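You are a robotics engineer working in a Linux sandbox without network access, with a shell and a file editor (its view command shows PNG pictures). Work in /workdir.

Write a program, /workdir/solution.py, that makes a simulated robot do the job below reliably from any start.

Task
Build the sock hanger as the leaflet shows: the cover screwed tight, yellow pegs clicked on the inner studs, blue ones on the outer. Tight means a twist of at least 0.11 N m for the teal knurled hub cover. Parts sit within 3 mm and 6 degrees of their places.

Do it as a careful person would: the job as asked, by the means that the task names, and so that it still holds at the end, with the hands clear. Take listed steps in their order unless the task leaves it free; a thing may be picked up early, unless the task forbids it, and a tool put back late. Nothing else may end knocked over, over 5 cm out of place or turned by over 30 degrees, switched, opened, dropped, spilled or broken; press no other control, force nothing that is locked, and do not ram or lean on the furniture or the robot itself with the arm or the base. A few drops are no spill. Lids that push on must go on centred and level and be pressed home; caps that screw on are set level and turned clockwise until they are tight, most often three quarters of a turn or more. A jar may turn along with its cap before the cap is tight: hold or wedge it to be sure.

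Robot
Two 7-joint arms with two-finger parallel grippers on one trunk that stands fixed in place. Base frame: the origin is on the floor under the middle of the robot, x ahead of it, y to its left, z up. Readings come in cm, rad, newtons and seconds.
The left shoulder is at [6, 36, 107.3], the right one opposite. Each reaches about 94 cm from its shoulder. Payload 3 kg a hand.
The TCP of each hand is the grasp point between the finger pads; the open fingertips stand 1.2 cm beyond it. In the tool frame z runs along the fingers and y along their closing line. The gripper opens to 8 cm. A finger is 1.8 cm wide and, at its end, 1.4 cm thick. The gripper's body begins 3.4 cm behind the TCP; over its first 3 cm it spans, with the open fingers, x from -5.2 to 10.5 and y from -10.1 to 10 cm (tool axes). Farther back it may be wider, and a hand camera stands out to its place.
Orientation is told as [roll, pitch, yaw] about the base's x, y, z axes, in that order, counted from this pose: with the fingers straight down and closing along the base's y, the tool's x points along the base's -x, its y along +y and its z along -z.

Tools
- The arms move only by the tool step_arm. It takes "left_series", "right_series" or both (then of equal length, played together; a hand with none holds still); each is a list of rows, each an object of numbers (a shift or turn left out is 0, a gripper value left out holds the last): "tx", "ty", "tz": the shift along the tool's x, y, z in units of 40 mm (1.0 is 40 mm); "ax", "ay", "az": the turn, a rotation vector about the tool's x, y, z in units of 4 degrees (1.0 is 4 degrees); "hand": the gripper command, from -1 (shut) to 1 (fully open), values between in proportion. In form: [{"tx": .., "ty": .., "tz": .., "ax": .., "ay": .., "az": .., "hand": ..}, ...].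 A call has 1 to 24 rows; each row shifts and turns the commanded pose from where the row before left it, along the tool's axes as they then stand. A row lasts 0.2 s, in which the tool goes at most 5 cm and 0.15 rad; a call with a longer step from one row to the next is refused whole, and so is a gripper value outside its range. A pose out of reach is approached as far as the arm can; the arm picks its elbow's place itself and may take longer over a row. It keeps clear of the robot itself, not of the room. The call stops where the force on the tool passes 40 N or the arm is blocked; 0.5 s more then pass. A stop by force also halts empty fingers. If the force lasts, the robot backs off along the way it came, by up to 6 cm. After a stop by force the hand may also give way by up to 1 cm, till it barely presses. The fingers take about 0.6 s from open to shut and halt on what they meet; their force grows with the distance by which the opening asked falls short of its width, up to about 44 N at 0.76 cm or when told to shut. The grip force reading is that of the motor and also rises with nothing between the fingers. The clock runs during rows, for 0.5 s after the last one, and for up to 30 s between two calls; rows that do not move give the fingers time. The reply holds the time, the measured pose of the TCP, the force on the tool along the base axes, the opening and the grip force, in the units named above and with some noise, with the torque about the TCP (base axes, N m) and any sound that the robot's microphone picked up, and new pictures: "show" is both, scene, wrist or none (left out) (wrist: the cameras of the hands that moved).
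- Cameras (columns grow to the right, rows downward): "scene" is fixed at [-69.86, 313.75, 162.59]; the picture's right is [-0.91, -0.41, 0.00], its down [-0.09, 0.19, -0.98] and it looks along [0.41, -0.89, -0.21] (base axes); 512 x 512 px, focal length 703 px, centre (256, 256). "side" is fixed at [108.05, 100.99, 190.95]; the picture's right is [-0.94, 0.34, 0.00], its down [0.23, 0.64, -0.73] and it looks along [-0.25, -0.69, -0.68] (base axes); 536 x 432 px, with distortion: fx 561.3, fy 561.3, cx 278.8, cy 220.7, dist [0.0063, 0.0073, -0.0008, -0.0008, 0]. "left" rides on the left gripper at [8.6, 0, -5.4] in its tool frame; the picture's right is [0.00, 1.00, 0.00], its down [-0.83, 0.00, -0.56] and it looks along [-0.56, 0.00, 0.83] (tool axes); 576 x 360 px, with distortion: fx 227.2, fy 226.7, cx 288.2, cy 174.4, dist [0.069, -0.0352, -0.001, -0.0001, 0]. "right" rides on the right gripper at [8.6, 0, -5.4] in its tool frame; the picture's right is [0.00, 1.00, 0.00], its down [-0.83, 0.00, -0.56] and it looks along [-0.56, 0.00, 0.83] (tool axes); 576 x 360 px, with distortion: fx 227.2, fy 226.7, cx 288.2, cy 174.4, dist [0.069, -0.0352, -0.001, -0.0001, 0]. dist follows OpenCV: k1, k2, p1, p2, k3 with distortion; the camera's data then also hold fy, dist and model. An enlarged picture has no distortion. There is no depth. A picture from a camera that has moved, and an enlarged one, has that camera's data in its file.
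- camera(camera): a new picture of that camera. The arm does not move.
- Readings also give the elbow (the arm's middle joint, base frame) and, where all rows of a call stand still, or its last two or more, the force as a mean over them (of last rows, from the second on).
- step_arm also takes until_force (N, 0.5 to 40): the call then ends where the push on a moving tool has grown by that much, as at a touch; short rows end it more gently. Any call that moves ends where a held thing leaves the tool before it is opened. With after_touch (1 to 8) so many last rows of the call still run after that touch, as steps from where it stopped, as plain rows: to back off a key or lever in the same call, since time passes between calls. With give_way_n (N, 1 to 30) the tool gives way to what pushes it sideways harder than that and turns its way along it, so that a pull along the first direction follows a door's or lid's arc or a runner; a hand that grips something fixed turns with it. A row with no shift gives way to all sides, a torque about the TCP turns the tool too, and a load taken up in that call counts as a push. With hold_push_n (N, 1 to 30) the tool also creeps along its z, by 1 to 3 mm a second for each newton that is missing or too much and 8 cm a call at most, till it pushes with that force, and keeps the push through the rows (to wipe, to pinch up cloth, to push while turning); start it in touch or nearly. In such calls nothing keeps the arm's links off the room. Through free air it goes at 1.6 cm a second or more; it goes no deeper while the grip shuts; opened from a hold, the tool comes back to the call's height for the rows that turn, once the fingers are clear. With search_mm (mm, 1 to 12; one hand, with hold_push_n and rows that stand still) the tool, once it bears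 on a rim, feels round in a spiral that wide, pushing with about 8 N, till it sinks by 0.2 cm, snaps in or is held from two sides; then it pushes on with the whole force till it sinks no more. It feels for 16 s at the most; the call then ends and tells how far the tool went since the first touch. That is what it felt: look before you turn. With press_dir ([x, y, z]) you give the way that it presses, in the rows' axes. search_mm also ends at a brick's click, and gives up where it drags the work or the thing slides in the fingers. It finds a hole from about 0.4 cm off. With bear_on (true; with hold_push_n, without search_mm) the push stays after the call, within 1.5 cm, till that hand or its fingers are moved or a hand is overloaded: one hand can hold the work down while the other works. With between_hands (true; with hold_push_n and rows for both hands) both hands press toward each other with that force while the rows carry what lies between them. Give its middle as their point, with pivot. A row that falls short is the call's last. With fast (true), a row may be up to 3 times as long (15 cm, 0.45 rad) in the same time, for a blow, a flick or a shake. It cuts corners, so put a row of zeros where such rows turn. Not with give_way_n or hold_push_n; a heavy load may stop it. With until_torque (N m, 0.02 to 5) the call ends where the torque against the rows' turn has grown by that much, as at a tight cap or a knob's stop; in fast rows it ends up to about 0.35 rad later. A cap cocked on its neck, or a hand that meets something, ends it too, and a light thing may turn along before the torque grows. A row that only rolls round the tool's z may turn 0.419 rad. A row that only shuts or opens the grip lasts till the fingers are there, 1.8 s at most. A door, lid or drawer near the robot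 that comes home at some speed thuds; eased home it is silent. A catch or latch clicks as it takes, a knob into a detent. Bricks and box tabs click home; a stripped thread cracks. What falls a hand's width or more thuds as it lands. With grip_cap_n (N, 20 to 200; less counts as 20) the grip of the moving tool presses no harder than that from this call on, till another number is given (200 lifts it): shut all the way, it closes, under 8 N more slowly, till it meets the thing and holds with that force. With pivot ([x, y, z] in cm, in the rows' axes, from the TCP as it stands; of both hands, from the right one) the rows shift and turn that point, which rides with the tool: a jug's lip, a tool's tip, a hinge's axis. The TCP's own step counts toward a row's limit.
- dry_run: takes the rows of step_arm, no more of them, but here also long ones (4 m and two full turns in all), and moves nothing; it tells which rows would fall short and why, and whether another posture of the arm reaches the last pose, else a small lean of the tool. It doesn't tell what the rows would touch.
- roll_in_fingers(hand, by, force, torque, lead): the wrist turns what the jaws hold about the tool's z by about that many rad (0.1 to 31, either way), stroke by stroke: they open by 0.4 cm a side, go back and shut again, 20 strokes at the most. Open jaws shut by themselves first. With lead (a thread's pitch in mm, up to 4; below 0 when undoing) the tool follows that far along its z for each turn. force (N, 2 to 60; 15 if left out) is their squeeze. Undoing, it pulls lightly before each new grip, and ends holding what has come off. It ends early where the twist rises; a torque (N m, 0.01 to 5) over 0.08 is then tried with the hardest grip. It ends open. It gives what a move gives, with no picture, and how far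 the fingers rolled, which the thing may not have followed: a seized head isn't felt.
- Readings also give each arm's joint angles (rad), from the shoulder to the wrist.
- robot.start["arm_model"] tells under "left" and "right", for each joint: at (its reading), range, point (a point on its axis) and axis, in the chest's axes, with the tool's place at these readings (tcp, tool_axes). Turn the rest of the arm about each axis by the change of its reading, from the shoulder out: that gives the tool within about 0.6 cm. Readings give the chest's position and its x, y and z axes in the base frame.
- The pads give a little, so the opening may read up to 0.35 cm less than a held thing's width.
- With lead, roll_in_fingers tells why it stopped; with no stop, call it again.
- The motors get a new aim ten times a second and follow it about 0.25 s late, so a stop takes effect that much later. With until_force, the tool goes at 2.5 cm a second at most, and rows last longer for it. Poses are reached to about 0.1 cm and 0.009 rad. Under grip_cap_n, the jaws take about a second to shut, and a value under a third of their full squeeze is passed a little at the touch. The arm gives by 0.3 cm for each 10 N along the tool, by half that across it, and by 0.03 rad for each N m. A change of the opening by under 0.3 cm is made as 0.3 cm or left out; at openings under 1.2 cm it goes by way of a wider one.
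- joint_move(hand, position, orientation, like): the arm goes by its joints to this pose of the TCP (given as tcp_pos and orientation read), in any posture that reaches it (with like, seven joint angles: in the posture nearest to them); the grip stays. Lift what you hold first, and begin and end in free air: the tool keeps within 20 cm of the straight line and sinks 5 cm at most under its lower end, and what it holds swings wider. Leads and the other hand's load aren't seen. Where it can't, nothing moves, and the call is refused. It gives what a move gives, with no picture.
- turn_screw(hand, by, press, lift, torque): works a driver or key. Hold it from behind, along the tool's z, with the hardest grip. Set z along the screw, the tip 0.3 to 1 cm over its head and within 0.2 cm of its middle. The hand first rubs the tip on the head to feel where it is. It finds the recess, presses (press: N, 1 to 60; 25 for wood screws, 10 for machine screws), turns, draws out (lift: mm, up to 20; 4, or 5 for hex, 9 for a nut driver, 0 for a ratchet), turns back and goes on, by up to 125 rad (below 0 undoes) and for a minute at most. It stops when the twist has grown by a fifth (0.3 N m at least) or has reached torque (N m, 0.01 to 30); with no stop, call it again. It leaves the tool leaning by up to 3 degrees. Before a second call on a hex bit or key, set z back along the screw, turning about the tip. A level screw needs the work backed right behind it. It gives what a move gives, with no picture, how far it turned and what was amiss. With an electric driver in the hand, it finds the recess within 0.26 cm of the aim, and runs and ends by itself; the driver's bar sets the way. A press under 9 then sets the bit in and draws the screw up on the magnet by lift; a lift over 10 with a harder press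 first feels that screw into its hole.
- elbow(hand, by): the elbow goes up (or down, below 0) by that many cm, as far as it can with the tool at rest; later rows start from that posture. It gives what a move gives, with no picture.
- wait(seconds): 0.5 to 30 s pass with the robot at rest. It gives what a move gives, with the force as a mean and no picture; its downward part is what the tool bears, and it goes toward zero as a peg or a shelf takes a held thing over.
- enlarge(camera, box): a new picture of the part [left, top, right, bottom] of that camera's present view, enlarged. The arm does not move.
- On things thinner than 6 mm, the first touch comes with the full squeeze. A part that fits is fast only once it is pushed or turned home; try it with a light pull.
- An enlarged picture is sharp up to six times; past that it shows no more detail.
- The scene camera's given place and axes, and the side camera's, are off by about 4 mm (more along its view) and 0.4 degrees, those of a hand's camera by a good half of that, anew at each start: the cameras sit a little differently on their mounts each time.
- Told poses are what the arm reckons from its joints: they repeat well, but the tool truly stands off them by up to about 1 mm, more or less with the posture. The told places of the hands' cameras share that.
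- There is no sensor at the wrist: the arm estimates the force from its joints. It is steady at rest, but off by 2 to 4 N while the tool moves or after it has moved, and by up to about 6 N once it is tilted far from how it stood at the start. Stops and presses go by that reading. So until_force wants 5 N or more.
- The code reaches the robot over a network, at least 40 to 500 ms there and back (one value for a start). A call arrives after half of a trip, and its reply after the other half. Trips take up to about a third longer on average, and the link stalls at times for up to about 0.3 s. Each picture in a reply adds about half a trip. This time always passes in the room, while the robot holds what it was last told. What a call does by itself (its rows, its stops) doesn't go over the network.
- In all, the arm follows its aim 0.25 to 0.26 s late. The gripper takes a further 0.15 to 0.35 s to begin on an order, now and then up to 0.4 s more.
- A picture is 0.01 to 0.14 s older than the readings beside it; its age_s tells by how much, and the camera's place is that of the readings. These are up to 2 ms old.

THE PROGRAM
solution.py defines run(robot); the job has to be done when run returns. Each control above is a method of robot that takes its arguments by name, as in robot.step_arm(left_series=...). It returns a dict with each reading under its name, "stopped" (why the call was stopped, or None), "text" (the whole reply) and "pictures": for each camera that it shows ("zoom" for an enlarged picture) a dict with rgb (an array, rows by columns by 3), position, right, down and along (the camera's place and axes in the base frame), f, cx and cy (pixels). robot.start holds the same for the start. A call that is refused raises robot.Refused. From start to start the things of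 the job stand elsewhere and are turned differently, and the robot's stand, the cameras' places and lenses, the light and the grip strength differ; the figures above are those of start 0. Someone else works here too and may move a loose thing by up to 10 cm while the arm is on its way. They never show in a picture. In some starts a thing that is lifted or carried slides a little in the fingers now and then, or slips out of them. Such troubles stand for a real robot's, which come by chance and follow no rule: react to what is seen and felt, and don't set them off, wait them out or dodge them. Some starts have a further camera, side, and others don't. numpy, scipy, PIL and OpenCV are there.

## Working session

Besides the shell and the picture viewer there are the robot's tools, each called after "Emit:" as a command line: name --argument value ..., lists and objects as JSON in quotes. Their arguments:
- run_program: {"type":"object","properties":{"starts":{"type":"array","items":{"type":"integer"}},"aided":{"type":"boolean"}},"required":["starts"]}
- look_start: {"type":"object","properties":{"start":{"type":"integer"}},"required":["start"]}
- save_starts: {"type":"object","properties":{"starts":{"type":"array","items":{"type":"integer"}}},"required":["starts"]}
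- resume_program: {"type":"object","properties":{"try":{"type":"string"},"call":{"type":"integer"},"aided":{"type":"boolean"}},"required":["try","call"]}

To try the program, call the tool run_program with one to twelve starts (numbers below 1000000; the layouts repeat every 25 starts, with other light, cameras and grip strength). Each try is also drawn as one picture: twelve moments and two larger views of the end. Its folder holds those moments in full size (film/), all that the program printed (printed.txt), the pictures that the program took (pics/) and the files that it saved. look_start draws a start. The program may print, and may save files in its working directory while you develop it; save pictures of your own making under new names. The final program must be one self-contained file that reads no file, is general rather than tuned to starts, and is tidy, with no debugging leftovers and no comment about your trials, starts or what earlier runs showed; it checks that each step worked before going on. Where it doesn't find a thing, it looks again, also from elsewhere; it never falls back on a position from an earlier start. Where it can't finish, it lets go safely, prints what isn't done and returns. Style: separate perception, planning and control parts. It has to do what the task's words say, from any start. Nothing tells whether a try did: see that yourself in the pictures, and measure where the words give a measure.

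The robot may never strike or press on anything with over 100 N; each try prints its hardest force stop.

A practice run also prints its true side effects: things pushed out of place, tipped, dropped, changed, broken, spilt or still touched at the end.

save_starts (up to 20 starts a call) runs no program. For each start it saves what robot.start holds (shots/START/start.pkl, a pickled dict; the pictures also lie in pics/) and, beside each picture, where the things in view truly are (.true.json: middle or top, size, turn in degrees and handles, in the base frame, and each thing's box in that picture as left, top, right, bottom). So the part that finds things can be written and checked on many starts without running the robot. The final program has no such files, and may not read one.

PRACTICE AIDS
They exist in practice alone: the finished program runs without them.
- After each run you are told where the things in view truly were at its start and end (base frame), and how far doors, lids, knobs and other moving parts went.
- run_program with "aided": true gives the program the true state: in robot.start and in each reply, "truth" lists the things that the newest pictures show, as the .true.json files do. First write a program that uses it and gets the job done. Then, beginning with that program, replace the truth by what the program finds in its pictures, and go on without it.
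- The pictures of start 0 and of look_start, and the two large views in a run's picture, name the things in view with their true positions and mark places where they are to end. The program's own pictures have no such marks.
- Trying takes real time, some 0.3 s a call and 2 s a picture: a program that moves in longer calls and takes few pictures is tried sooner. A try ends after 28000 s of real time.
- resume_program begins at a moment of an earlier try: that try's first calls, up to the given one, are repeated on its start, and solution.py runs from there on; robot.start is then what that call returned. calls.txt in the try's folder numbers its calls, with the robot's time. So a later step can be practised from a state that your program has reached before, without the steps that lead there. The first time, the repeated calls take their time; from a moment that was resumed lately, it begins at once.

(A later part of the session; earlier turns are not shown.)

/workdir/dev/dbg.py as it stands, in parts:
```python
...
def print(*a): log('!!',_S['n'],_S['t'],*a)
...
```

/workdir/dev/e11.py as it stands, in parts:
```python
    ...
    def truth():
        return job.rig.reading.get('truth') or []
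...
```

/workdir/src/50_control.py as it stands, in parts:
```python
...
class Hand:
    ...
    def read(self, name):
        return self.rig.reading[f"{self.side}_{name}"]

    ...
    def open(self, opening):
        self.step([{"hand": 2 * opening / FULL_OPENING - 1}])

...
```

Emit:
run_program --starts '[423,424,425,426,427,429,432,433,434,435]' --aided true

```text
start 423: the program ran to its end; ended at 992 s after 586 calls; force stops 0; side effects: none; picture: runs/027_start423/film.png
truly, at the start (base frame, cm): teal hanger hub middle [82.8, 0.5, 75.3], turned -87.0 degrees; white hanger arm middle [56.6, 27.4, 75.1], turned -84.0 degrees; white hanger arm middle [63.1, 25.0, 75.1], turned -80.0 degrees; white hanger arm middle [69.1, 23.8, 75.1], turned -104.0 degrees; white hanger arm middle [76.4, 31.1, 75.1], turned -101.0 degrees; white hanger arm middle [89.0, 22.1, 75.1], turned -95.0 degrees; white hanger arm middle [83.3, 25.2, 75.1], turned -96.0 degrees; teal knurled hub cover middle [62.7, -24.3, 75.0], turned -64.0 degrees; yellow hanger peg middle [72.6, -12.3, 78.0], turned -84.0 degrees; yellow hanger peg middle [79.7, -26.6, 78.0], turned -84.0 degrees; yellow hanger peg middle [73.7, -22.2, 78.0], turned -84.0 degrees; yellow hanger peg middle [78.6, -16.6, 78.0], turned -84.0 degrees; yellow hanger peg middle [84.1, -16.0, 78.0], turned -84.0 degrees; yellow hanger peg middle [84.6, -21.0, 78.0], turned -84.0 degrees; blue hanger peg middle [73.1, -17.2, 78.0], turned -84.0 degrees; blue hanger peg middle [74.2, -27.2, 78.0], turned -84.0 degrees
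truly, at the end (base frame, cm): teal hanger hub middle [66.0, 12.0, 75.3], turned 27.0 degrees; white hanger arm middle [60.6, 12.8, 75.1], turned 147.0 degrees; white hanger arm middle [75.5, 2.9, 75.1], turned -34.0 degrees; white hanger arm middle [76.1, 11.8, 75.1], turned 26.0 degrees; white hanger arm middle [68.6, 16.8, 75.1], turned 86.0 degrees; white hanger arm middle [60.0, 3.8, 75.1], turned -153.0 degrees; white hanger arm middle [67.5, -1.2, 75.1], turned -93.0 degrees; teal knurled hub cover middle [68.1, 7.8, 76.4], turned 169.0 degrees; yellow hanger peg middle [76.0, 11.7, 78.6], turned 26.0 degrees; yellow hanger peg middle [68.6, 16.6, 78.6], turned 86.0 degrees; yellow hanger peg middle [67.5, -1.0, 78.6], turned 87.0 degrees; yellow hanger peg middle [75.4, 3.0, 78.6], turned -35.0 degrees; yellow hanger peg middle [60.2, 3.9, 78.6], turned 28.0 degrees; yellow hanger peg middle [60.7, 12.7, 78.6], turned -32.0 degrees; blue hanger peg middle [81.1, 14.3, 78.6], turned -152.0 degrees; blue hanger peg middle [55.8, 15.9, 78.6], turned -31.0 degrees

start 424: the program ran to its end; ended at 917 s after 532 calls; force stops 0; side effects: none; picture: runs/027_start424/film.png
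truly, at the start (base frame, cm): teal hanger hub middle [76.2, 5.3, 75.3], turned -120.0 degrees; white hanger arm middle [56.7, 22.5, 75.1], turned -95.0 degrees; white hanger arm middle [63.7, 30.0, 75.1], turned -87.0 degrees; white hanger arm middle [69.8, 25.0, 75.1], turned -103.0 degrees; white hanger arm middle [75.2, 30.4, 75.1], turned -88.0 degrees; white hanger arm middle [89.3, 30.6, 75.1], turned -95.0 degrees; white hanger arm middle [82.1, 35.0, 75.1], turned -92.0 degrees; teal knurled hub cover middle [63.5, -15.1, 75.0], turned -89.0 degrees; yellow hanger peg middle [72.4, -19.5, 78.0], turned -69.0 degrees; yellow hanger peg middle [83.0, -31.5, 78.0], turned -69.0 degrees; yellow hanger peg middle [76.1, -28.8, 78.0], turned -69.0 degrees; yellow hanger peg middle [79.4, -22.2, 78.0], turned -69.0 degrees; yellow hanger peg middle [84.5, -20.2, 78.0], turned -69.0 degrees; yellow hanger peg middle [86.3, -24.8, 78.0], turned -69.0 degrees; blue hanger peg middle [74.2, -24.2, 78.0], turned -69.0 degrees; blue hanger peg middle [77.9, -33.5, 78.0], turned -69.0 degrees
truly, at the end (base frame, cm): teal hanger hub middle [70.9, 10.0, 75.3], turned -27.0 degrees; white hanger arm middle [69.3, -3.1, 75.1], turned -87.0 degrees; white hanger arm middle [76.4, 10.8, 75.1], turned 33.0 degrees; white hanger arm middle [76.9, 1.9, 75.1], turned -27.0 degrees; white hanger arm middle [68.4, 14.9, 75.1], turned 93.0 degrees; white hanger arm middle [60.8, 10.1, 75.1], turned 153.0 degrees; white hanger arm middle [61.3, 1.0, 75.1], turned -147.0 degrees; teal knurled hub cover middle [68.8, 5.9, 76.4], turned 86.0 degrees; yellow hanger peg middle [61.5, 1.1, 78.6], turned 34.0 degrees; yellow hanger peg middle [76.2, 10.7, 78.6], turned 33.0 degrees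; yellow hanger peg middle [69.2, -2.9, 78.6], turned 93.0 degrees; yellow hanger peg middle [76.7, 2.0, 78.6], turned -26.0 degrees; yellow hanger peg middle [61.0, 10.0, 78.6], turned -27.0 degrees; yellow hanger peg middle [68.4, 14.7, 78.6], turned 94.0 degrees; blue hanger peg middle [68.1, 20.5, 78.6], turned 94.0 degrees; blue hanger peg middle [81.9, -0.6, 78.6], turned 153.0 degrees

start 425: the program ran to its end; ended at 756 s after 449 calls; force stops 0; side effects: none; picture: runs/027_start425/film.png
truly, at the start (base frame, cm): teal hanger hub middle [77.4, 3.6, 75.3], turned -72.0 degrees; white hanger arm middle [62.2, 22.3, 75.1], turned -91.0 degrees; white hanger arm middle [66.2, 24.1, 75.1], turned -82.0 degrees; white hanger arm middle [71.2, 25.5, 75.1], turned -82.0 degrees; white hanger arm middle [75.8, 24.6, 75.1], turned -97.0 degrees; white hanger arm middle [91.2, 29.2, 75.1], turned -103.0 degrees; white hanger arm middle [84.1, 30.8, 75.1], turned -79.0 degrees; teal knurled hub cover middle [59.2, -28.6, 75.0], turned -84.0 degrees; yellow hanger peg middle [70.8, -27.6, 78.0], turned -62.0 degrees; yellow hanger peg middle [82.6, -38.3, 78.0], turned -62.0 degrees; yellow hanger peg middle [75.4, -36.5, 78.0], turned -62.0 degrees; yellow hanger peg middle [78.0, -29.5, 78.0], turned -62.0 degrees; yellow hanger peg middle [82.8, -26.9, 78.0], turned -62.0 degrees; yellow hanger peg middle [85.2, -31.3, 78.0], turned -62.0 degrees; blue hanger peg middle [73.1, -32.1, 78.0], turned -62.0 degrees; blue hanger peg middle [77.8, -40.9, 78.0], turned -62.0 degrees
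truly, at the end (base frame, cm): teal hanger hub middle [63.7, 5.3, 75.3], turned 45.0 degrees; white hanger arm middle [75.6, -0.4, 75.1], turned -16.0 degrees; white hanger arm middle [69.3, -6.6, 75.1], turned -74.0 degrees; white hanger arm middle [73.3, 8.4, 75.1], turned 44.0 degrees; white hanger arm middle [64.7, 10.8, 75.1], turned 104.0 degrees; white hanger arm middle [58.2, 4.5, 75.1], turned 165.0 degrees; white hanger arm middle [60.6, -4.4, 75.1], turned -134.0 degrees; teal knurled hub cover middle [66.9, 2.1, 76.4], turned 126.0 degrees; yellow hanger peg middle [73.2, 8.3, 78.6], turned 45.0 degrees; yellow hanger peg middle [69.2, -6.5, 78.6], turned 106.0 degrees; yellow hanger peg middle [75.4, -0.4, 78.6], turned -17.0 degrees; yellow hanger peg middle [60.8, -4.2, 78.6], turned 46.0 degrees; yellow hanger peg middle [58.4, 4.4, 78.6], turned -16.0 degrees; yellow hanger peg middle [64.7, 10.6, 78.6], turned 103.0 degrees; blue hanger peg middle [81.0, -1.9, 78.6], turned -17.0 degrees; blue hanger peg middle [70.8, -12.0, 78.6], turned 106.0 degrees

start 426: the program ran to its end; ended at 1040 s after 639 calls; force stops 0; side effects: none; picture: runs/027_start426/film.png
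truly, at the start (base frame, cm): teal hanger hub middle [73.0, 1.2, 75.3], turned -71.0 degrees; white hanger arm middle [58.4, 32.1, 75.1], turned -90.0 degrees; white hanger arm middle [66.9, 30.6, 75.1], turned -86.0 degrees; white hanger arm middle [70.9, 32.2, 75.1], turned -89.0 degrees; white hanger arm middle [74.7, 26.9, 75.1], turned -92.0 degrees; white hanger arm middle [79.7, 31.7, 75.1], turned -97.0 degrees; white hanger arm middle [88.4, 17.4, 75.1], turned -76.0 degrees; teal knurled hub cover middle [60.8, -23.4, 75.0], turned -73.0 degrees; yellow hanger peg middle [74.5, -11.9, 78.0], turned -90.0 degrees; yellow hanger peg middle [79.9, -27.0, 78.0], turned -90.0 degrees; yellow hanger peg middle [74.4, -21.9, 78.0], turned -90.0 degrees; yellow hanger peg middle [79.9, -17.0, 78.0], turned -90.0 degrees; yellow hanger peg middle [85.4, -17.0, 78.0], turned -90.0 degrees; yellow hanger peg middle [85.4, -22.0, 78.0], turned -90.0 degrees; blue hanger peg middle [74.4, -16.9, 78.0], turned -90.0 degrees; blue hanger peg middle [74.4, -26.9, 78.0], turned -90.0 degrees
truly, at the end (base frame, cm): teal hanger hub middle [62.6, 8.1, 75.3], turned 89.0 degrees; white hanger arm middle [59.3, 3.8, 75.1], turned -153.0 degrees; white hanger arm middle [75.0, 12.3, 75.1], turned 29.0 degrees; white hanger arm middle [59.5, 12.8, 75.1], turned 148.0 degrees; white hanger arm middle [67.4, 17.0, 75.1], turned 89.0 degrees; white hanger arm middle [74.8, 3.3, 75.1], turned -32.0 degrees; white hanger arm middle [67.0, -1.0, 75.1], turned -90.0 degrees; teal knurled hub cover middle [67.2, 8.0, 76.4], turned -111.0 degrees; yellow hanger peg middle [74.8, 12.2, 78.6], turned -152.0 degrees; yellow hanger peg middle [59.7, 12.6, 78.6], turned 147.0 degrees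; yellow hanger peg middle [74.6, 3.4, 78.6], turned 149.0 degrees; yellow hanger peg middle [67.4, 16.8, 78.6], turned 89.0 degrees; yellow hanger peg middle [59.4, 3.9, 78.6], turned -154.0 degrees; yellow hanger peg middle [67.0, -0.8, 78.6], turned -91.0 degrees; blue hanger peg middle [54.3, 1.3, 78.6], turned -151.0 degrees; blue hanger peg middle [67.0, -6.6, 78.6], turned -91.0 degrees

start 427: the program ran to its end; ended at 1115 s after 568 calls; force stops 0; side effects: none; picture: runs/027_start427/film.png
truly, at the start (base frame, cm): teal hanger hub middle [70.1, -2.1, 75.3], turned -113.0 degrees; white hanger arm middle [62.1, 31.4, 75.1], turned -89.0 degrees; white hanger arm middle [60.4, 15.6, 75.1], turned -86.0 degrees; white hanger arm middle [71.8, 24.0, 75.1], turned -87.0 degrees; white hanger arm middle [76.5, 27.8, 75.1], turned -84.0 degrees; white hanger arm middle [91.3, 22.4, 75.1], turned -75.0 degrees; white hanger arm middle [80.9, 21.8, 75.1], turned -86.0 degrees; teal knurled hub cover middle [61.8, -22.5, 75.0], turned -67.0 degrees; yellow hanger peg middle [73.6, -24.4, 78.0], turned -90.0 degrees; yellow hanger peg middle [79.0, -39.4, 78.0], turned -90.0 degrees; yellow hanger peg middle [73.6, -34.4, 78.0], turned -90.0 degrees; yellow hanger peg middle [79.1, -29.4, 78.0], turned -90.0 degrees; yellow hanger peg middle [84.6, -29.5, 78.0], turned -90.0 degrees; yellow hanger peg middle [84.6, -34.5, 78.0], turned -90.0 degrees; blue hanger peg middle [73.6, -29.4, 78.0], turned -90.0 degrees; blue hanger peg middle [73.5, -39.4, 78.0], turned -90.0 degrees
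truly, at the end (base frame, cm): teal hanger hub middle [62.4, 2.0, 75.3], turned 89.0 degrees; white hanger arm middle [74.7, -2.7, 75.1], turned -31.0 degrees; white hanger arm middle [67.2, 10.9, 75.1], turned 89.0 degrees; white hanger arm middle [74.8, 6.2, 75.1], turned 29.0 degrees; white hanger arm middle [59.1, -2.4, 75.1], turned -151.0 degrees; white hanger arm middle [66.9, -7.1, 75.1], turned -90.0 degrees; white hanger arm middle [59.3, 6.5, 75.1], turned 149.0 degrees; teal knurled hub cover middle [67.0, 1.9, 76.4], turned -103.0 degrees; yellow hanger peg middle [67.2, 10.7, 78.6], turned 90.0 degrees; yellow hanger peg middle [59.4, 6.4, 78.6], turned 148.0 degrees; yellow hanger peg middle [74.5, -2.6, 78.6], turned 152.0 degrees; yellow hanger peg middle [74.7, 6.1, 78.6], turned 29.0 degrees; yellow hanger peg middle [59.3, -2.3, 78.6], turned -152.0 degrees; yellow hanger peg middle [66.9, -6.9, 78.6], turned 91.0 degrees; blue hanger peg middle [79.5, -5.6, 78.6], turned 151.0 degrees; blue hanger peg middle [54.5, 9.5, 78.6], turned 152.0 degrees

start 429: the program ran to its end; ended at 1198 s after 567 calls; force stops 0; side effects: none; picture: runs/027_start429/film.png
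truly, at the start (base frame, cm): teal hanger hub middle [75.3, -6.0, 75.3], turned -80.0 degrees; white hanger arm middle [55.3, 26.0, 75.1], turned -84.0 degrees; white hanger arm middle [64.9, 29.7, 75.1], turned -94.0 degrees; white hanger arm middle [70.8, 21.5, 75.1], turned -88.0 degrees; white hanger arm middle [76.3, 25.6, 75.1], turned -95.0 degrees; white hanger arm middle [81.3, 32.0, 75.1], turned -87.0 degrees; white hanger arm middle [87.2, 21.2, 75.1], turned -98.0 degrees; teal knurled hub cover middle [63.2, -21.0, 75.0], turned -80.0 degrees; yellow hanger peg middle [77.8, -19.7, 78.0], turned -99.0 degrees; yellow hanger peg middle [80.9, -35.4, 78.0], turned -99.0 degrees; yellow hanger peg middle [76.3, -29.6, 78.0], turned -99.0 degrees; yellow hanger peg middle [82.5, -25.5, 78.0], turned -99.0 degrees; yellow hanger peg middle [87.9, -26.4, 78.0], turned -99.0 degrees; yellow hanger peg middle [87.1, -31.3, 78.0], turned -99.0 degrees; blue hanger peg middle [77.0, -24.7, 78.0], turned -99.0 degrees; blue hanger peg middle [75.5, -34.6, 78.0], turned -99.0 degrees
truly, at the end (base frame, cm): teal hanger hub middle [62.5, 1.8, 75.3], turned 91.0 degrees; white hanger arm middle [59.2, 6.3, 75.1], turned 151.0 degrees; white hanger arm middle [59.4, -2.8, 75.1], turned -148.0 degrees; white hanger arm middle [66.8, 10.8, 75.1], turned 92.0 degrees; white hanger arm middle [74.8, 6.5, 75.1], turned 31.0 degrees; white hanger arm middle [75.0, -2.5, 75.1], turned -28.0 degrees; white hanger arm middle [67.2, -7.1, 75.1], turned -89.0 degrees; teal knurled hub cover middle [67.1, 1.9, 76.4], turned -128.0 degrees; yellow hanger peg middle [66.8, 10.6, 78.6], turned 92.0 degrees; yellow hanger peg middle [74.8, -2.4, 78.6], turned 152.0 degrees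; yellow hanger peg middle [74.6, 6.4, 78.6], turned 30.0 degrees; yellow hanger peg middle [59.4, 6.2, 78.6], turned 151.0 degrees; yellow hanger peg middle [59.6, -2.7, 78.6], turned -148.0 degrees; yellow hanger peg middle [67.2, -6.9, 78.6], turned 91.0 degrees; blue hanger peg middle [66.6, 16.4, 78.6], turned -88.0 degrees; blue hanger peg middle [79.9, -5.1, 78.6], turned 154.0 degrees

start 432: the program ran to its end; ended at 894 s after 497 calls; force stops 0; side effects: none; picture: runs/027_start432/film.png
truly, at the start (base frame, cm): teal hanger hub middle [77.6, 4.7, 75.3], turned -82.0 degrees; white hanger arm middle [59.1, 26.3, 75.1], turned -87.0 degrees; white hanger arm middle [65.5, 20.0, 75.1], turned -107.0 degrees; white hanger arm middle [71.0, 33.4, 75.1], turned -91.0 degrees; white hanger arm middle [74.5, 33.4, 75.1], turned -89.0 degrees; white hanger arm middle [91.3, 28.2, 75.1], turned -83.0 degrees; white hanger arm middle [79.7, 24.3, 75.1], turned -74.0 degrees; teal knurled hub cover middle [59.9, -22.2, 75.0], turned -69.0 degrees; yellow hanger peg middle [72.4, -17.7, 78.0], turned -88.0 degrees; yellow hanger peg middle [78.4, -32.5, 78.0], turned -88.0 degrees; yellow hanger peg middle [72.7, -27.7, 78.0], turned -88.0 degrees; yellow hanger peg middle [78.0, -22.5, 78.0], turned -88.0 degrees; yellow hanger peg middle [83.5, -22.3, 78.0], turned -88.0 degrees; yellow hanger peg middle [83.7, -27.3, 78.0], turned -88.0 degrees; blue hanger peg middle [72.5, -22.7, 78.0], turned -88.0 degrees; blue hanger peg middle [72.9, -32.7, 78.0], turned -88.0 degrees
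truly, at the end (base frame, cm): teal hanger hub middle [63.5, 3.7, 75.3], turned 93.0 degrees; white hanger arm middle [75.7, 9.0, 75.1], turned 34.0 degrees; white hanger arm middle [67.7, 12.9, 75.1], turned 93.0 degrees; white hanger arm middle [60.6, -1.0, 75.1], turned -147.0 degrees; white hanger arm middle [76.3, 0.0, 75.1], turned -26.0 degrees; white hanger arm middle [68.8, -5.1, 75.1], turned -86.0 degrees; white hanger arm middle [60.0, 7.9, 75.1], turned 155.0 degrees; teal knurled hub cover middle [68.1, 4.0, 76.4], turned -114.0 degrees; yellow hanger peg middle [67.7, 12.7, 78.6], turned 93.0 degrees; yellow hanger peg middle [76.1, 0.1, 78.6], turned 154.0 degrees; yellow hanger peg middle [60.2, 7.8, 78.6], turned 155.0 degrees; yellow hanger peg middle [75.5, 8.9, 78.6], turned -145.0 degrees; yellow hanger peg middle [68.7, -4.9, 78.6], turned 95.0 degrees; yellow hanger peg middle [60.8, -0.9, 78.6], turned -147.0 degrees; blue hanger peg middle [55.9, -4.1, 78.6], turned -146.0 degrees; blue hanger peg middle [80.3, 12.1, 78.6], turned -146.0 degrees

start 433: the program ran to its end; ended at 893 s after 551 calls; force stops 0; side effects: none; picture: runs/027_start433/film.png
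truly, at the start (base frame, cm): teal hanger hub middle [72.7, 5.6, 75.3], turned -113.0 degrees; white hanger arm middle [57.2, 22.8, 75.1], turned -104.0 degrees; white hanger arm middle [63.0, 29.8, 75.1], turned -81.0 degrees; white hanger arm middle [69.8, 26.0, 75.1], turned -90.0 degrees; white hanger arm middle [74.4, 23.8, 75.1], turned -87.0 degrees; white hanger arm middle [79.5, 32.7, 75.1], turned -91.0 degrees; white hanger arm middle [84.7, 32.3, 75.1], turned -110.0 degrees; teal knurled hub cover middle [65.0, -15.0, 75.0], turned -70.0 degrees; yellow hanger peg middle [76.2, -23.7, 78.0], turned -90.0 degrees; yellow hanger peg middle [81.8, -38.7, 78.0], turned -90.0 degrees; yellow hanger peg middle [76.3, -33.7, 78.0], turned -90.0 degrees; yellow hanger peg middle [81.8, -28.7, 78.0], turned -90.0 degrees; yellow hanger peg middle [87.3, -28.7, 78.0], turned -90.0 degrees; yellow hanger peg middle [87.3, -33.7, 78.0], turned -90.0 degrees; blue hanger peg middle [76.3, -28.7, 78.0], turned -90.0 degrees; blue hanger peg middle [76.3, -38.7, 78.0], turned -90.0 degrees
truly, at the end (base frame, cm): teal hanger hub middle [71.0, 10.1, 75.3], turned -27.0 degrees; white hanger arm middle [76.4, 11.1, 75.1], turned 35.0 degrees; white hanger arm middle [68.4, 15.0, 75.1], turned 94.0 degrees; white hanger arm middle [69.6, -3.0, 75.1], turned -86.0 degrees; white hanger arm middle [77.0, 2.0, 75.1], turned -26.0 degrees; white hanger arm middle [61.5, 1.1, 75.1], turned -146.0 degrees; white hanger arm middle [60.9, 9.9, 75.1], turned 155.0 degrees; teal knurled hub cover middle [68.9, 6.0, 76.4], turned 31.0 degrees; yellow hanger peg middle [76.8, 2.1, 78.6], turned -26.0 degrees; yellow hanger peg middle [61.6, 1.2, 78.6], turned 34.0 degrees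; yellow hanger peg middle [76.3, 10.9, 78.6], turned 34.0 degrees; yellow hanger peg middle [69.6, -2.8, 78.6], turned 95.0 degrees; yellow hanger peg middle [61.1, 9.8, 78.6], turned -26.0 degrees; yellow hanger peg middle [68.4, 14.8, 78.6], turned 93.0 degrees; blue hanger peg middle [81.0, 14.3, 78.6], turned 34.0 degrees; blue hanger peg middle [82.0, -0.4, 78.6], turned 157.0 degrees

start 434: the program ran to its end; ended at 873 s after 538 calls; force stops 0; side effects: none; picture: runs/027_start434/film.png
truly, at the start (base frame, cm): teal hanger hub middle [80.7, 5.2, 75.3], turned -111.0 degrees; white hanger arm middle [59.2, 16.8, 75.1], turned -72.0 degrees; white hanger arm middle [62.4, 32.4, 75.1], turned -81.0 degrees; white hanger arm middle [70.1, 31.0, 75.1], turned -98.0 degrees; white hanger arm middle [76.4, 28.4, 75.1], turned -87.0 degrees; white hanger arm middle [91.2, 27.0, 75.1], turned -77.0 degrees; white hanger arm middle [84.1, 28.9, 75.1], turned -87.0 degrees; teal knurled hub cover middle [60.2, -24.3, 75.0], turned -114.0 degrees; yellow hanger peg middle [72.3, -18.7, 78.0], turned -76.0 degrees; yellow hanger peg middle [81.3, -31.9, 78.0], turned -76.0 degrees; yellow hanger peg middle [74.8, -28.4, 78.0], turned -76.0 degrees; yellow hanger peg middle [78.9, -22.2, 78.0], turned -76.0 degrees; yellow hanger peg middle [84.2, -20.9, 78.0], turned -76.0 degrees; yellow hanger peg middle [85.4, -25.7, 78.0], turned -76.0 degrees; blue hanger peg middle [73.5, -23.6, 78.0], turned -76.0 degrees; blue hanger peg middle [76.0, -33.3, 78.0], turned -76.0 degrees
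truly, at the end (base frame, cm): teal hanger hub middle [64.8, 6.2, 75.3], turned 30.0 degrees; white hanger arm middle [74.8, 6.6, 75.1], turned 29.0 degrees; white hanger arm middle [59.3, 6.7, 75.1], turned 151.0 degrees; white hanger arm middle [67.1, 11.1, 75.1], turned 90.0 degrees; white hanger arm middle [74.8, -2.3, 75.1], turned -29.0 degrees; white hanger arm middle [59.3, -2.4, 75.1], turned -149.0 degrees; white hanger arm middle [67.0, -6.8, 75.1], turned -89.0 degrees; teal knurled hub cover middle [67.0, 2.2, 76.4], turned 146.0 degrees; yellow hanger peg middle [67.1, 10.9, 78.6], turned 88.0 degrees; yellow hanger peg middle [74.7, -2.2, 78.6], turned 151.0 degrees; yellow hanger peg middle [74.7, 6.5, 78.6], turned 27.0 degrees; yellow hanger peg middle [67.0, -6.6, 78.6], turned 90.0 degrees; yellow hanger peg middle [59.4, 6.6, 78.6], turned 150.0 degrees; yellow hanger peg middle [59.4, -2.3, 78.6], turned 32.0 degrees; blue hanger peg middle [67.1, 16.7, 78.6], turned 92.0 degrees; blue hanger peg middle [79.7, -5.1, 78.6], turned 151.0 degrees

start 435: the program ran to its end; ended at 986 s after 580 calls; force stops 0; side effects: none; picture: runs/027_start435/film.png
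truly, at the start (base frame, cm): teal hanger hub middle [77.0, 2.8, 75.3], turned -69.0 degrees; white hanger arm middle [58.6, 31.9, 75.1], turned -123.0 degrees; white hanger arm middle [66.4, 28.0, 75.1], turned -83.0 degrees; white hanger arm middle [71.5, 24.1, 75.1], turned -95.0 degrees; white hanger arm middle [76.4, 30.3, 75.1], turned -92.0 degrees; white hanger arm middle [81.8, 31.4, 75.1], turned -92.0 degrees; white hanger arm middle [90.3, 20.0, 75.1], turned -88.0 degrees; teal knurled hub cover middle [68.1, -15.3, 75.0], turned -96.0 degrees; yellow hanger peg middle [73.6, -26.2, 78.0], turned -97.0 degrees; yellow hanger peg middle [77.4, -41.8, 78.0], turned -97.0 degrees; yellow hanger peg middle [72.5, -36.2, 78.0], turned -97.0 degrees; yellow hanger peg middle [78.5, -31.8, 78.0], turned -97.0 degrees; yellow hanger peg middle [84.0, -32.5, 78.0], turned -97.0 degrees; yellow hanger peg middle [83.4, -37.5, 78.0], turned -97.0 degrees; blue hanger peg middle [73.0, -31.2, 78.0], turned -97.0 degrees; blue hanger peg middle [71.9, -41.1, 78.0], turned -97.0 degrees
truly, at the end (base frame, cm): teal hanger hub middle [64.5, 6.5, 75.3], turned 85.0 degrees; white hanger arm middle [76.4, 0.8, 75.1], turned -35.0 degrees; white hanger arm middle [77.2, 9.9, 75.1], turned 25.0 degrees; white hanger arm middle [69.9, 15.0, 75.1], turned 86.0 degrees; white hanger arm middle [61.8, 11.2, 75.1], turned 145.0 degrees; white hanger arm middle [60.9, 2.3, 75.1], turned -155.0 degrees; white hanger arm middle [68.4, -2.9, 75.1], turned -94.0 degrees; teal knurled hub cover middle [69.1, 6.1, 76.4], turned -159.0 degrees; yellow hanger peg middle [69.8, 14.8, 78.6], turned 85.0 degrees; yellow hanger peg middle [61.9, 11.1, 78.6], turned 144.0 degrees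; yellow hanger peg middle [76.3, 1.0, 78.6], turned 145.0 degrees; yellow hanger peg middle [77.0, 9.8, 78.6], turned -154.0 degrees; yellow hanger peg middle [61.1, 2.4, 78.6], turned -154.0 degrees; yellow hanger peg middle [68.4, -2.7, 78.6], turned -94.0 degrees; blue hanger peg middle [82.3, 12.3, 78.6], turned 26.0 degrees; blue hanger peg middle [57.2, 14.4, 78.6], turned -32.0 degrees
```

```bash
cd /workdir; for d in runs/027_start*; do echo "== $d  straighten=$(grep -c '> straighten' $d/log.txt) carry=$(grep -c '> carry_hanger' $d/log.txt)"; grep '^!!' $d/log.txt; grep -E "HANGER" $d/log.txt | awk 'NR==1{print} {l=$0} END{print l}' | cut -c1-110; grep TRUTH $d/log.txt | tail -1 | cut -c1-130; python3 - $d <<'E'
import json,sys
last={}
for l in open(sys.argv[1]+'/truth.jsonl'):
    d=json.loads(l)
print('   tilts',[t.get('tilt') for t in d['truth'] if 'peg' in t['name']])
E
done
```

```text
== runs/027_start423  straighten=6 carry=5
!! 78 None Looking the table over again: the arm part is not where it was.
!! 586 991.6 The sock hanger is built.
  HANGER 214 hub [ 68.22   7.96  73.88 -37.91] skews [2.2 2.7 3.2 3.1 2.3 1.7] s [0.84 0.8  0.82 0.88 0.85 0.8
  HANGER 575 hub [68.09  7.87 73.89 86.51] skews [ 0.   0.2  0.5  0.1 -0.  -0.4] s [0.9  0.9  0.9  0.85 0.9  0
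  TRUTH 585 hub [66.0, 12.0, 75.3] 27.0 arms 60:+0.0 120:+0.0 180:+0.0 239:-1.0 299:-1.0 359:-1.0
   tilts [0, 0, 0, 0, 0, 0, 0, 0]
== runs/027_start424  straighten=4 carry=4
!! 532 917.2 The sock hanger is built.
  HANGER 195 hub [ 69.25   6.09  73.99 -36.43] skews [0.6 1.8 2.5 1.  0.8 0.6] s [0.85 0.84 0.79 0.8  0.81 0.8
  HANGER 521 hub [68.88  5.94 73.99 32.63] skews [ 0.7  0.6 -0.1  0.8  0.1  0.9] s [0.9  0.8  0.92 0.86 0.77 0
  TRUTH 531 hub [70.9, 10.0, 75.3] -27.0 arms 0:+0.0 60:+0.0 120:+0.0 180:+0.0 240:+0.0 300:+0.0
   tilts [0, 0, 0, 1, 0, 0, 1, 1]
== runs/027_start425  straighten=0 carry=3
!! 449 756.0 The sock hanger is built.
  HANGER 196 hub [67.16  2.13 73.93 17.15] skews [1.  1.3 2.4 1.5 0.4 0.9] s [0.84 0.79 0.85 0.83 0.91 0.86]
  HANGER 438 hub [ 66.95   2.01  73.96 104.82] skews [-0.4 -0.4  1.2  0.7 -0.9  0.3] s [0.91 0.84 0.9  0.89 0.
  TRUTH 448 hub [63.7, 5.3, 75.3] 45.0 arms 60:+0.0 121:+1.0 181:+1.0 239:-1.0 299:-1.0 359:-1.0
   tilts [0, 0, 0, 0, 0, 0, 0, 0]
== runs/027_start426  straighten=5 carry=5
!! 69 121.5 Looking the table over again: the arm part is not in the jaws.
!! 288 464.1 Looking the table over again: the yellow part is not in the jaws.
!! 639 1040.0 The sock hanger is built.
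  HANGER 224 hub [ 67.05   7.96  74.17 -38.87] skews [2.8 3.5 3.3 3.7 3.1 3. ] s [0.86 0.78 0.75 0.81 0.81 0.8
  HANGER 628 hub [ 67.21   8.01  74.13 148.71] skews [-0.9 -1.4  0.6 -0.7  0.2  0.1] s [0.92 0.92 0.91 0.9  0.
  TRUTH 638 hub [62.6, 8.1, 75.3] 89.0 arms 58:-2.0 121:+1.0 179:-1.0 240:+0.0 300:+0.0 359:-1.0
   tilts [0, 0, 0, 0, 0, 0, 0, 0]
== runs/027_start427  straighten=5 carry=6
!! 568 1114.9 The sock hanger is built.
  HANGER 198 hub [ 67.11   1.85  74.12 -43.27] skews [1.1 1.9 2.8 2.5 1.4 1. ] s [0.8  0.78 0.76 0.83 0.85 0.8
  HANGER 557 hub [ 67.03   1.85  74.1  148.64] skews [0.3 0.1 0.7 0.2 0.4 0.3] s [0.91 0.89 0.92 0.9  0.87 0.9
  TRUTH 567 hub [62.4, 2.0, 75.3] 89.0 arms 0:+0.0 60:+0.0 121:+1.0 180:+0.0 240:+0.0 300:+0.0
   tilts [0, 0, 1, 0, 0, 0, 0, 0]
== runs/027_start429  straighten=4 carry=4
!! 320 649.7 Looking the table over again: the blue part is not in the jaws.
!! 567 1197.3 The sock hanger is built.
  HANGER 197 hub [ 67.04   2.16  74.07 -42.8 ] skews [0.9 1.1 3.3 2.6 1.4 0.8] s [0.82 0.76 0.8  0.87 0.85 0.8
  HANGER 555 hub [ 67.12   1.9   74.06 150.55] skews [ 0.1  0.5 -0.2  0.8  0.5  1.4] s [0.91 0.9  0.78 0.9  0.
  TRUTH 566 hub [62.5, 1.8, 75.3] 91.0 arms 0:+0.0 61:+1.0 120:+0.0 181:+1.0 240:+0.0 301:+1.0
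   tilts [0, 0, 0, 0, 0, 0, 0, 0]
== runs/027_start432  straighten=0 carry=4
!! 497 893.8 The sock hanger is built.
  HANGER 215 hub [ 68.13   3.87  74.01 -37.98] skews [ 0.1  0.1  1.5  1.1  0.5 -1.1] s [0.9  0.79 0.8  0.78 0.
  HANGER 486 hub [ 68.14   4.02  74.02 153.69] skews [ 1.1 -0.2  0.7  0.9  0.6 -0.9] s [0.92 0.92 0.92 0.89 0.
  TRUTH 496 hub [63.5, 3.7, 75.3] 93.0 arms 2:+2.0 60:+0.0 121:+1.0 181:+1.0 241:+1.0 300:+0.0
   tilts [0, 0, 0, 0, 0, 0, 0, 0]
== runs/027_start433  straighten=3 carry=4
!! 147 233.1 Looking the table over again: the cover part is not in the jaws.
!! 551 893.2 The sock hanger is built.
  HANGER 219 hub [ 69.15   5.9   73.96 -37.13] skews [0.9 1.5 1.5 0.9 0.8 1.4] s [0.88 0.88 0.75 0.8  0.83 0.8
  HANGER 540 hub [68.97  5.95 73.97 33.41] skews [ 0.9 -0.2  1.1 -0.1  0.8  0.3] s [0.94 0.72 0.88 0.93 0.89 0
  TRUTH 550 hub [71.0, 10.1, 75.3] -27.0 arms 2:+2.0 61:+1.0 122:+2.0 181:+1.0 241:+1.0 301:+1.0
   tilts [0, 0, 0, 1, 0, 0, 0, 0]
== runs/027_start434  straighten=4 carry=4
!! 538 872.9 The sock hanger is built.
  HANGER 208 hub [ 67.39   2.12  74.1  -44.09] skews [2.  2.4 2.1 2.1 1.4 1.4] s [0.88 0.81 0.82 0.86 0.81 0.9
  HANGER 527 hub [67.05  2.2  74.12 89.41] skews [0.4 0.6 1.3 0.5 0.8 0.4] s [0.82 0.88 0.92 0.83 0.88 0.84]
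  TRUTH 537 hub [64.8, 6.2, 75.3] 30.0 arms 0:+0.0 61:+1.0 121:+1.0 181:+1.0 241:+1.0 299:-1.0
   tilts [0, 0, 0, 0, 0, 0, 0, 0]
== runs/027_start435  straighten=6 carry=4
!! 255 428.6 Looking the table over again: the yellow part is not in the jaws.
!! 580 985.7 The sock hanger is built.
  HANGER 193 hub [ 69.16   6.19  74.   -39.29] skews [3.9 4.  4.1 3.8 3.5 3.6] s [0.84 0.9  0.78 0.78 0.79 0.8
  HANGER 569 hub [ 69.09   6.19  74.04 144.75] skews [ 0.1  0.   0.3 -0.6  0.3  0.6] s [0.9  0.93 0.85 0.9  0.
  TRUTH 579 hub [64.5, 6.5, 75.3] 85.0 arms 0:+0.0 60:+0.0 121:+1.0 180:+0.0 240:+0.0 301:+1.0
   tilts [0, 0, 0, 0, 0, 0, 1, 0]
```

View /workdir/runs/027_start429/film.png

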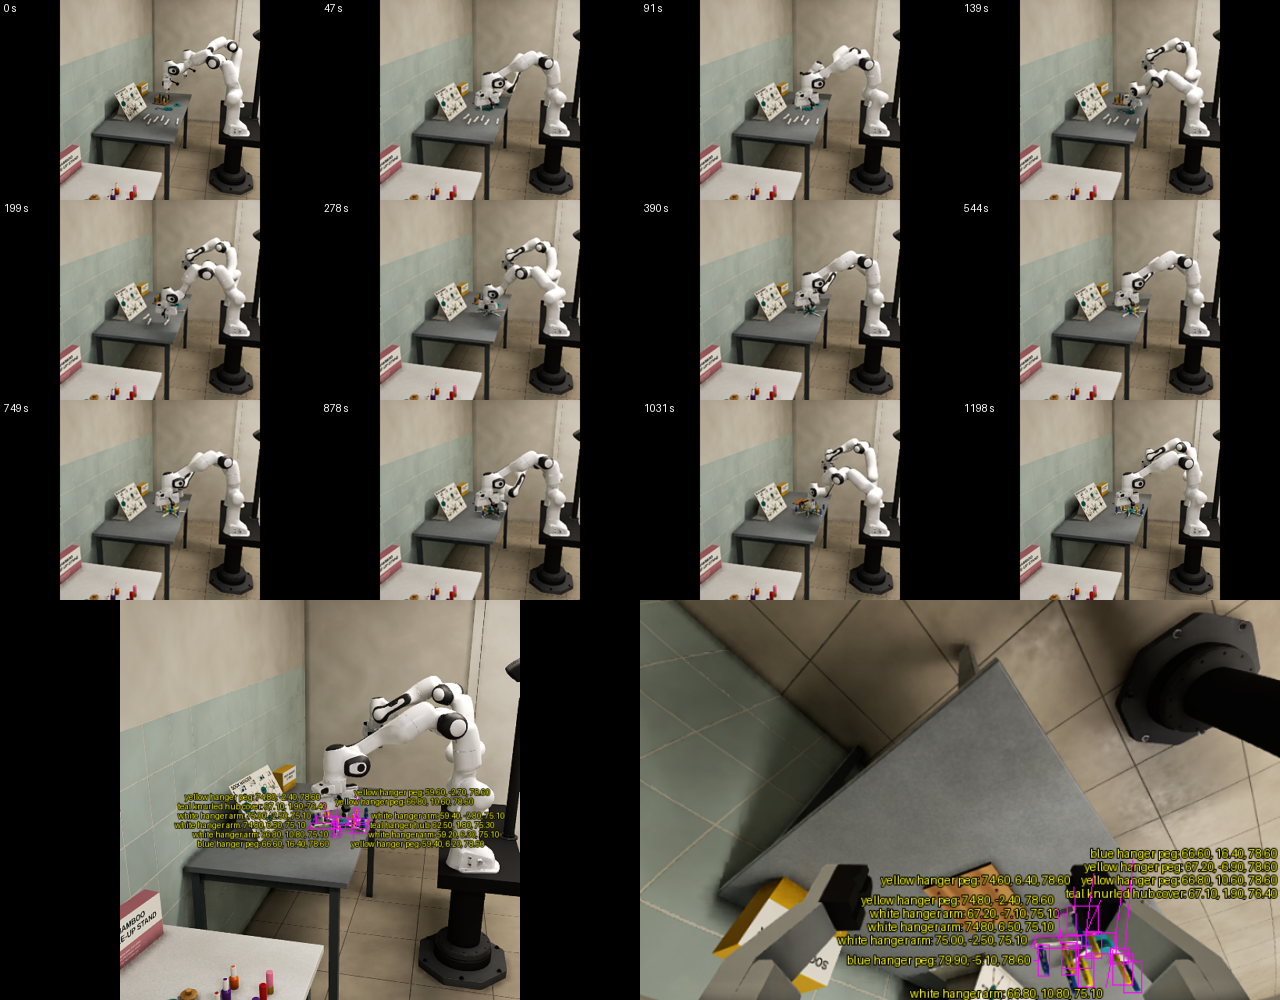

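```bash
cd /workdir && mkdir -p bak/g && cp src/* bak/g/ && awk 'length>120{print FILENAME":"FNR": "$0}' src/*.py; cat src/*.py > /tmp/clean.py; python3 -m pyflakes /tmp/clean.py 2>&1 | head; python3 - <<'E'
import ast,re
s=open('/tmp/clean.py').read(); t=ast.parse(s)
names=set()
for n in ast.walk(t):
    if isinstance(n,(ast.FunctionDef,ast.ClassDef)): names.add(n.name)
    if isinstance(n,ast.Name) and isinstance(n.ctx,ast.Store) and n.id.isupper(): names.add(n.id)
    if isinstance(n,ast.Attribute) and isinstance(n.ctx,ast.Store): names.add(n.attr)
print([n for n in names if len(re.findall(r'\b'+n+r'\b',s))<2])
E
```

```text
src/25_parts.py:27:     return spoke_frame(spoke) @ flat_frame(0, 0, 0, skew) @ frame((STUDS[kind], 0, ARM_SIDE) if kind in STUDS else (0, 0, 0))
src/25_parts.py:61:     pieces = [lathe([(0.65, 0), (0.65, 1.21), (0.24, 1.4)], sides=24), lathe([(0.24, 1.39), (0.24, 3.3)], sides=12), spring]
src/25_parts.py:78: SPINES = {"arm": (ARM_SPINE, ARM_END - ARM_MIDDLE), "yellow": (PEG_SPINE, PEG_TOP / 2), "blue": (PEG_SPINE, PEG_TOP / 2)}
src/40_survey.py:214:         centre = map_peak(whole + 0.5 * extra - (extra < 0.08) * (1 + 0.02 * np.linalg.norm(MAP_POINTS - hub[:2, 3], axis=2))
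src/40_survey.py:248:         pose = fit_pose(ARM, poses[0], self.nearest_views(np.append(middle, self.table)), basis=frame((ARM_MIDDLE, 0, 0))).pose
src/40_survey.py:358:         return max(self.fit_cover() if self.hunch.kind == "cover" else self.fit_long_part(), key=lambda fit: fit.support)
src/42_bench.py:57:         return placed(thing for thing in self.hanger() + self.loose if 0.6 < np.linalg.norm(thing.middle - target.middle) < 16)
src/42_bench.py:75:         for spoke in self.vacant(thing.kind) if thing.upright or thing.kind in STUDS and thing.pose[2, 2] > 0.98 else ():
src/42_bench.py:91:         self.loose += [thing for thing in kept if all(thing.kind != peg.kind or math.dist(thing.middle, peg.middle) > 2 for peg in self.loose)]
src/42_bench.py:100:             self.hunches += [Thing(colour, pose) for pose in survey.patches(colour, self.missing(colour) + 1, self.things())]
src/42_bench.py:131:         """Finds the hub's turn by its hook, and the skews of its arms, in a picture of the whole; tells whether all show."""
src/45_plan.py:74:         turn = self.wrist_turn(goal) - self.wrist_turn(start) + self.middle_yaw(goal[:3, 3]) - self.middle_yaw(start[:3, 3])
src/45_plan.py:96:                 pieces += [(points[:, 2].max(), points) for points in (apply(thing.pose, p) for p in thing.shape.pieces)]
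src/45_plan.py:160:     return Grip(by_corner(corner, side * math.pi / 2, 1.42, -1), 2.2, 0.5, 2, edge @ roll_frame(0.45 * side) @ inverse(edge))
src/45_plan.py:183: FIT_GRIPS = {"arm": [side_grip()], "cover": [knob_grip(yaw) for yaw in ALL_ROUND], "yellow": PEG_GRIPS, "blue": PEG_GRIPS}
src/45_plan.py:199:     + [Grip(tool_pose((0, 0, PEG_HOLD + 0.3), yaw, lean), 2.3, 1.14, 2 + 8 * lean) for yaw in BOTH_WAYS for lean in (0.2, 0.4)]
src/45_plan.py:202:        for along, width, cost in ((1.2, head, 0), (2.3, head, 1), (-2.9, 1.25, 1)) for yaw in BOTH_WAYS for lean in LEANS]
src/45_plan.py:232:         cost = grip.cost + hand.misgivings[grip] + hand.reach.strain(start) + 0.1 * abs(turn - hand.reach.wrist_turn(hand.pose))
src/45_plan.py:237:                 options.append(Transfer(total + 0.15 * abs(hand.reach.wrist_turn(end) - turn), hand, thing, grip, goal, spoke))
src/45_plan.py:239:     return next((option for option in options if at_goal.admits(option.grip.at_goal(option.goal), option.grip.opening)), None)
src/45_plan.py:298:             spots = list(itertools.islice(free_spots(bench, thing, lie, fitter, next_grips), 200 if bench.astray(thing) else 60))
src/45_plan.py:321:     for (stroke, height), angle in itertools.product(SHOVES, sorted(ALL_ROUND, key=lambda angle: 0.5 * math.cos(angle) - min(
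src/45_plan.py:391:     points = np.vstack([hanger_points(bench, shifted(now @ flat_frame(0, 0, 0, t * turn), *(t * shift))) for t in shares])
src/45_plan.py:445:     return [(pose, 3 * np.minimum(angles, SLANT_LIMIT).sum(), None) for pose, angles in slants if min(angles) < SLANT_LIMIT - 0.1]
src/45_plan.py:466:     level = max(pose[2, 3] + 0.9 - terrain.clearance(apply(pose, points)) for pose in [start] + reach.path(start, goal, 1.2))
src/50_control.py:124:         """Presses down on what lies under the tool without sliding over it; returns how far the arm gives way outward."""
src/55_handling.py:88:         """Points the camera at a point, the wrist turned so far from its middle, and a little otherwise after a setback."""
src/55_handling.py:101:                 hand.move(vantage(np.array([x, y * hand.reach.sign, self.SURVEY_HEIGHT]), math.pi, 0.6, 0), opening=FULL_OPENING)
src/55_handling.py:106:         """Finds the hub and all parts that are still to be fitted; from more places while some are missing or mishaps recur."""
src/55_handling.py:110:             if count >= min(self.setbacks, len(self.SURVEY_ROUNDS)) and bench.read(Survey(views, bench.table), untouched):
src/55_handling.py:119:             hand = min(self.rig.hands, key=lambda hand: math.dist(hand.reach.shoulder, spot) - 6 * (hand is self.fitter(hunch.kind)))
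src/55_handling.py:203:         """Grips a thing as planned, planning anew if it lies otherwise than thought; returns the plan, if there is one."""
src/55_handling.py:268:         return self.transfer(lambda: plan_aside(self.bench, self.rig.hands, self.fitter(thing.kind), thing, CARRY_GRIPS[thing.kind]))
src/55_handling.py:271:         """Brings the hanger to one of the goals; tells whether there was a way. What leant on it has to be examined anew."""
src/60_job.py:94:         items = [f"{name} ({len(self.bench.vacant(kind))} missing)" for kind, name in names.items() if self.bench.vacant(kind)]
src/60_job.py:100:         """Takes the loose part that is easiest to fit; returns the plan, or None if none can go straight to its place."""
src/60_job.py:104:         return self.take(lambda: cheapest(plan_fitting(bench, self.fitter(kind), thing) for thing in bench.supply(kind)))
src/60_job.py:141:         return site_cost(bench, self.rig.left.reach, self.rig.right.reach, bench.hub.pose, standing_room(bench)) < math.inf
src/60_job.py:311:         """Looks the hanger over: arms that lie askew are straightened, what is not in its place counts as not fitted."""
python3.13: No module named pyflakes
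['STUD_TOP']
```

```bash
cd /workdir && grep -ohE "heard[^|]*" runs/02[3-7]*/log.txt | sed -E 's/[0-9.]+/N/g' | sort | uniq -c | sort -rn | head -20; grep -ohE "stopped in row[^|]*|stopped[^|]*" runs/02[5-7]*/log.txt | sed -E 's/[0-9.]+/N/g' | sort | uniq -c | sort -rn | head
```

```text
    481 heard: snap
      2 heard: thud
      1 heard: snap 
     32 stopped in row N (right hand): the torque grew by the amount asked; the commanded pose is now the measured one
     15 stopped in row N (right hand): the force on the tool changed by as much as was asked; the commanded pose now lies on the row's line, as far along as the tool got
     11 stopped in row N (right hand): the held thing left the tool; the commanded pose is now the measured one
      8 stopped in row N (left hand): the held thing left the tool; the commanded pose is now the measured one
      6 stopped in row N (left hand): the force on the tool changed by as much as was asked; the commanded pose now lies on the row's line, as far along as the tool got
```

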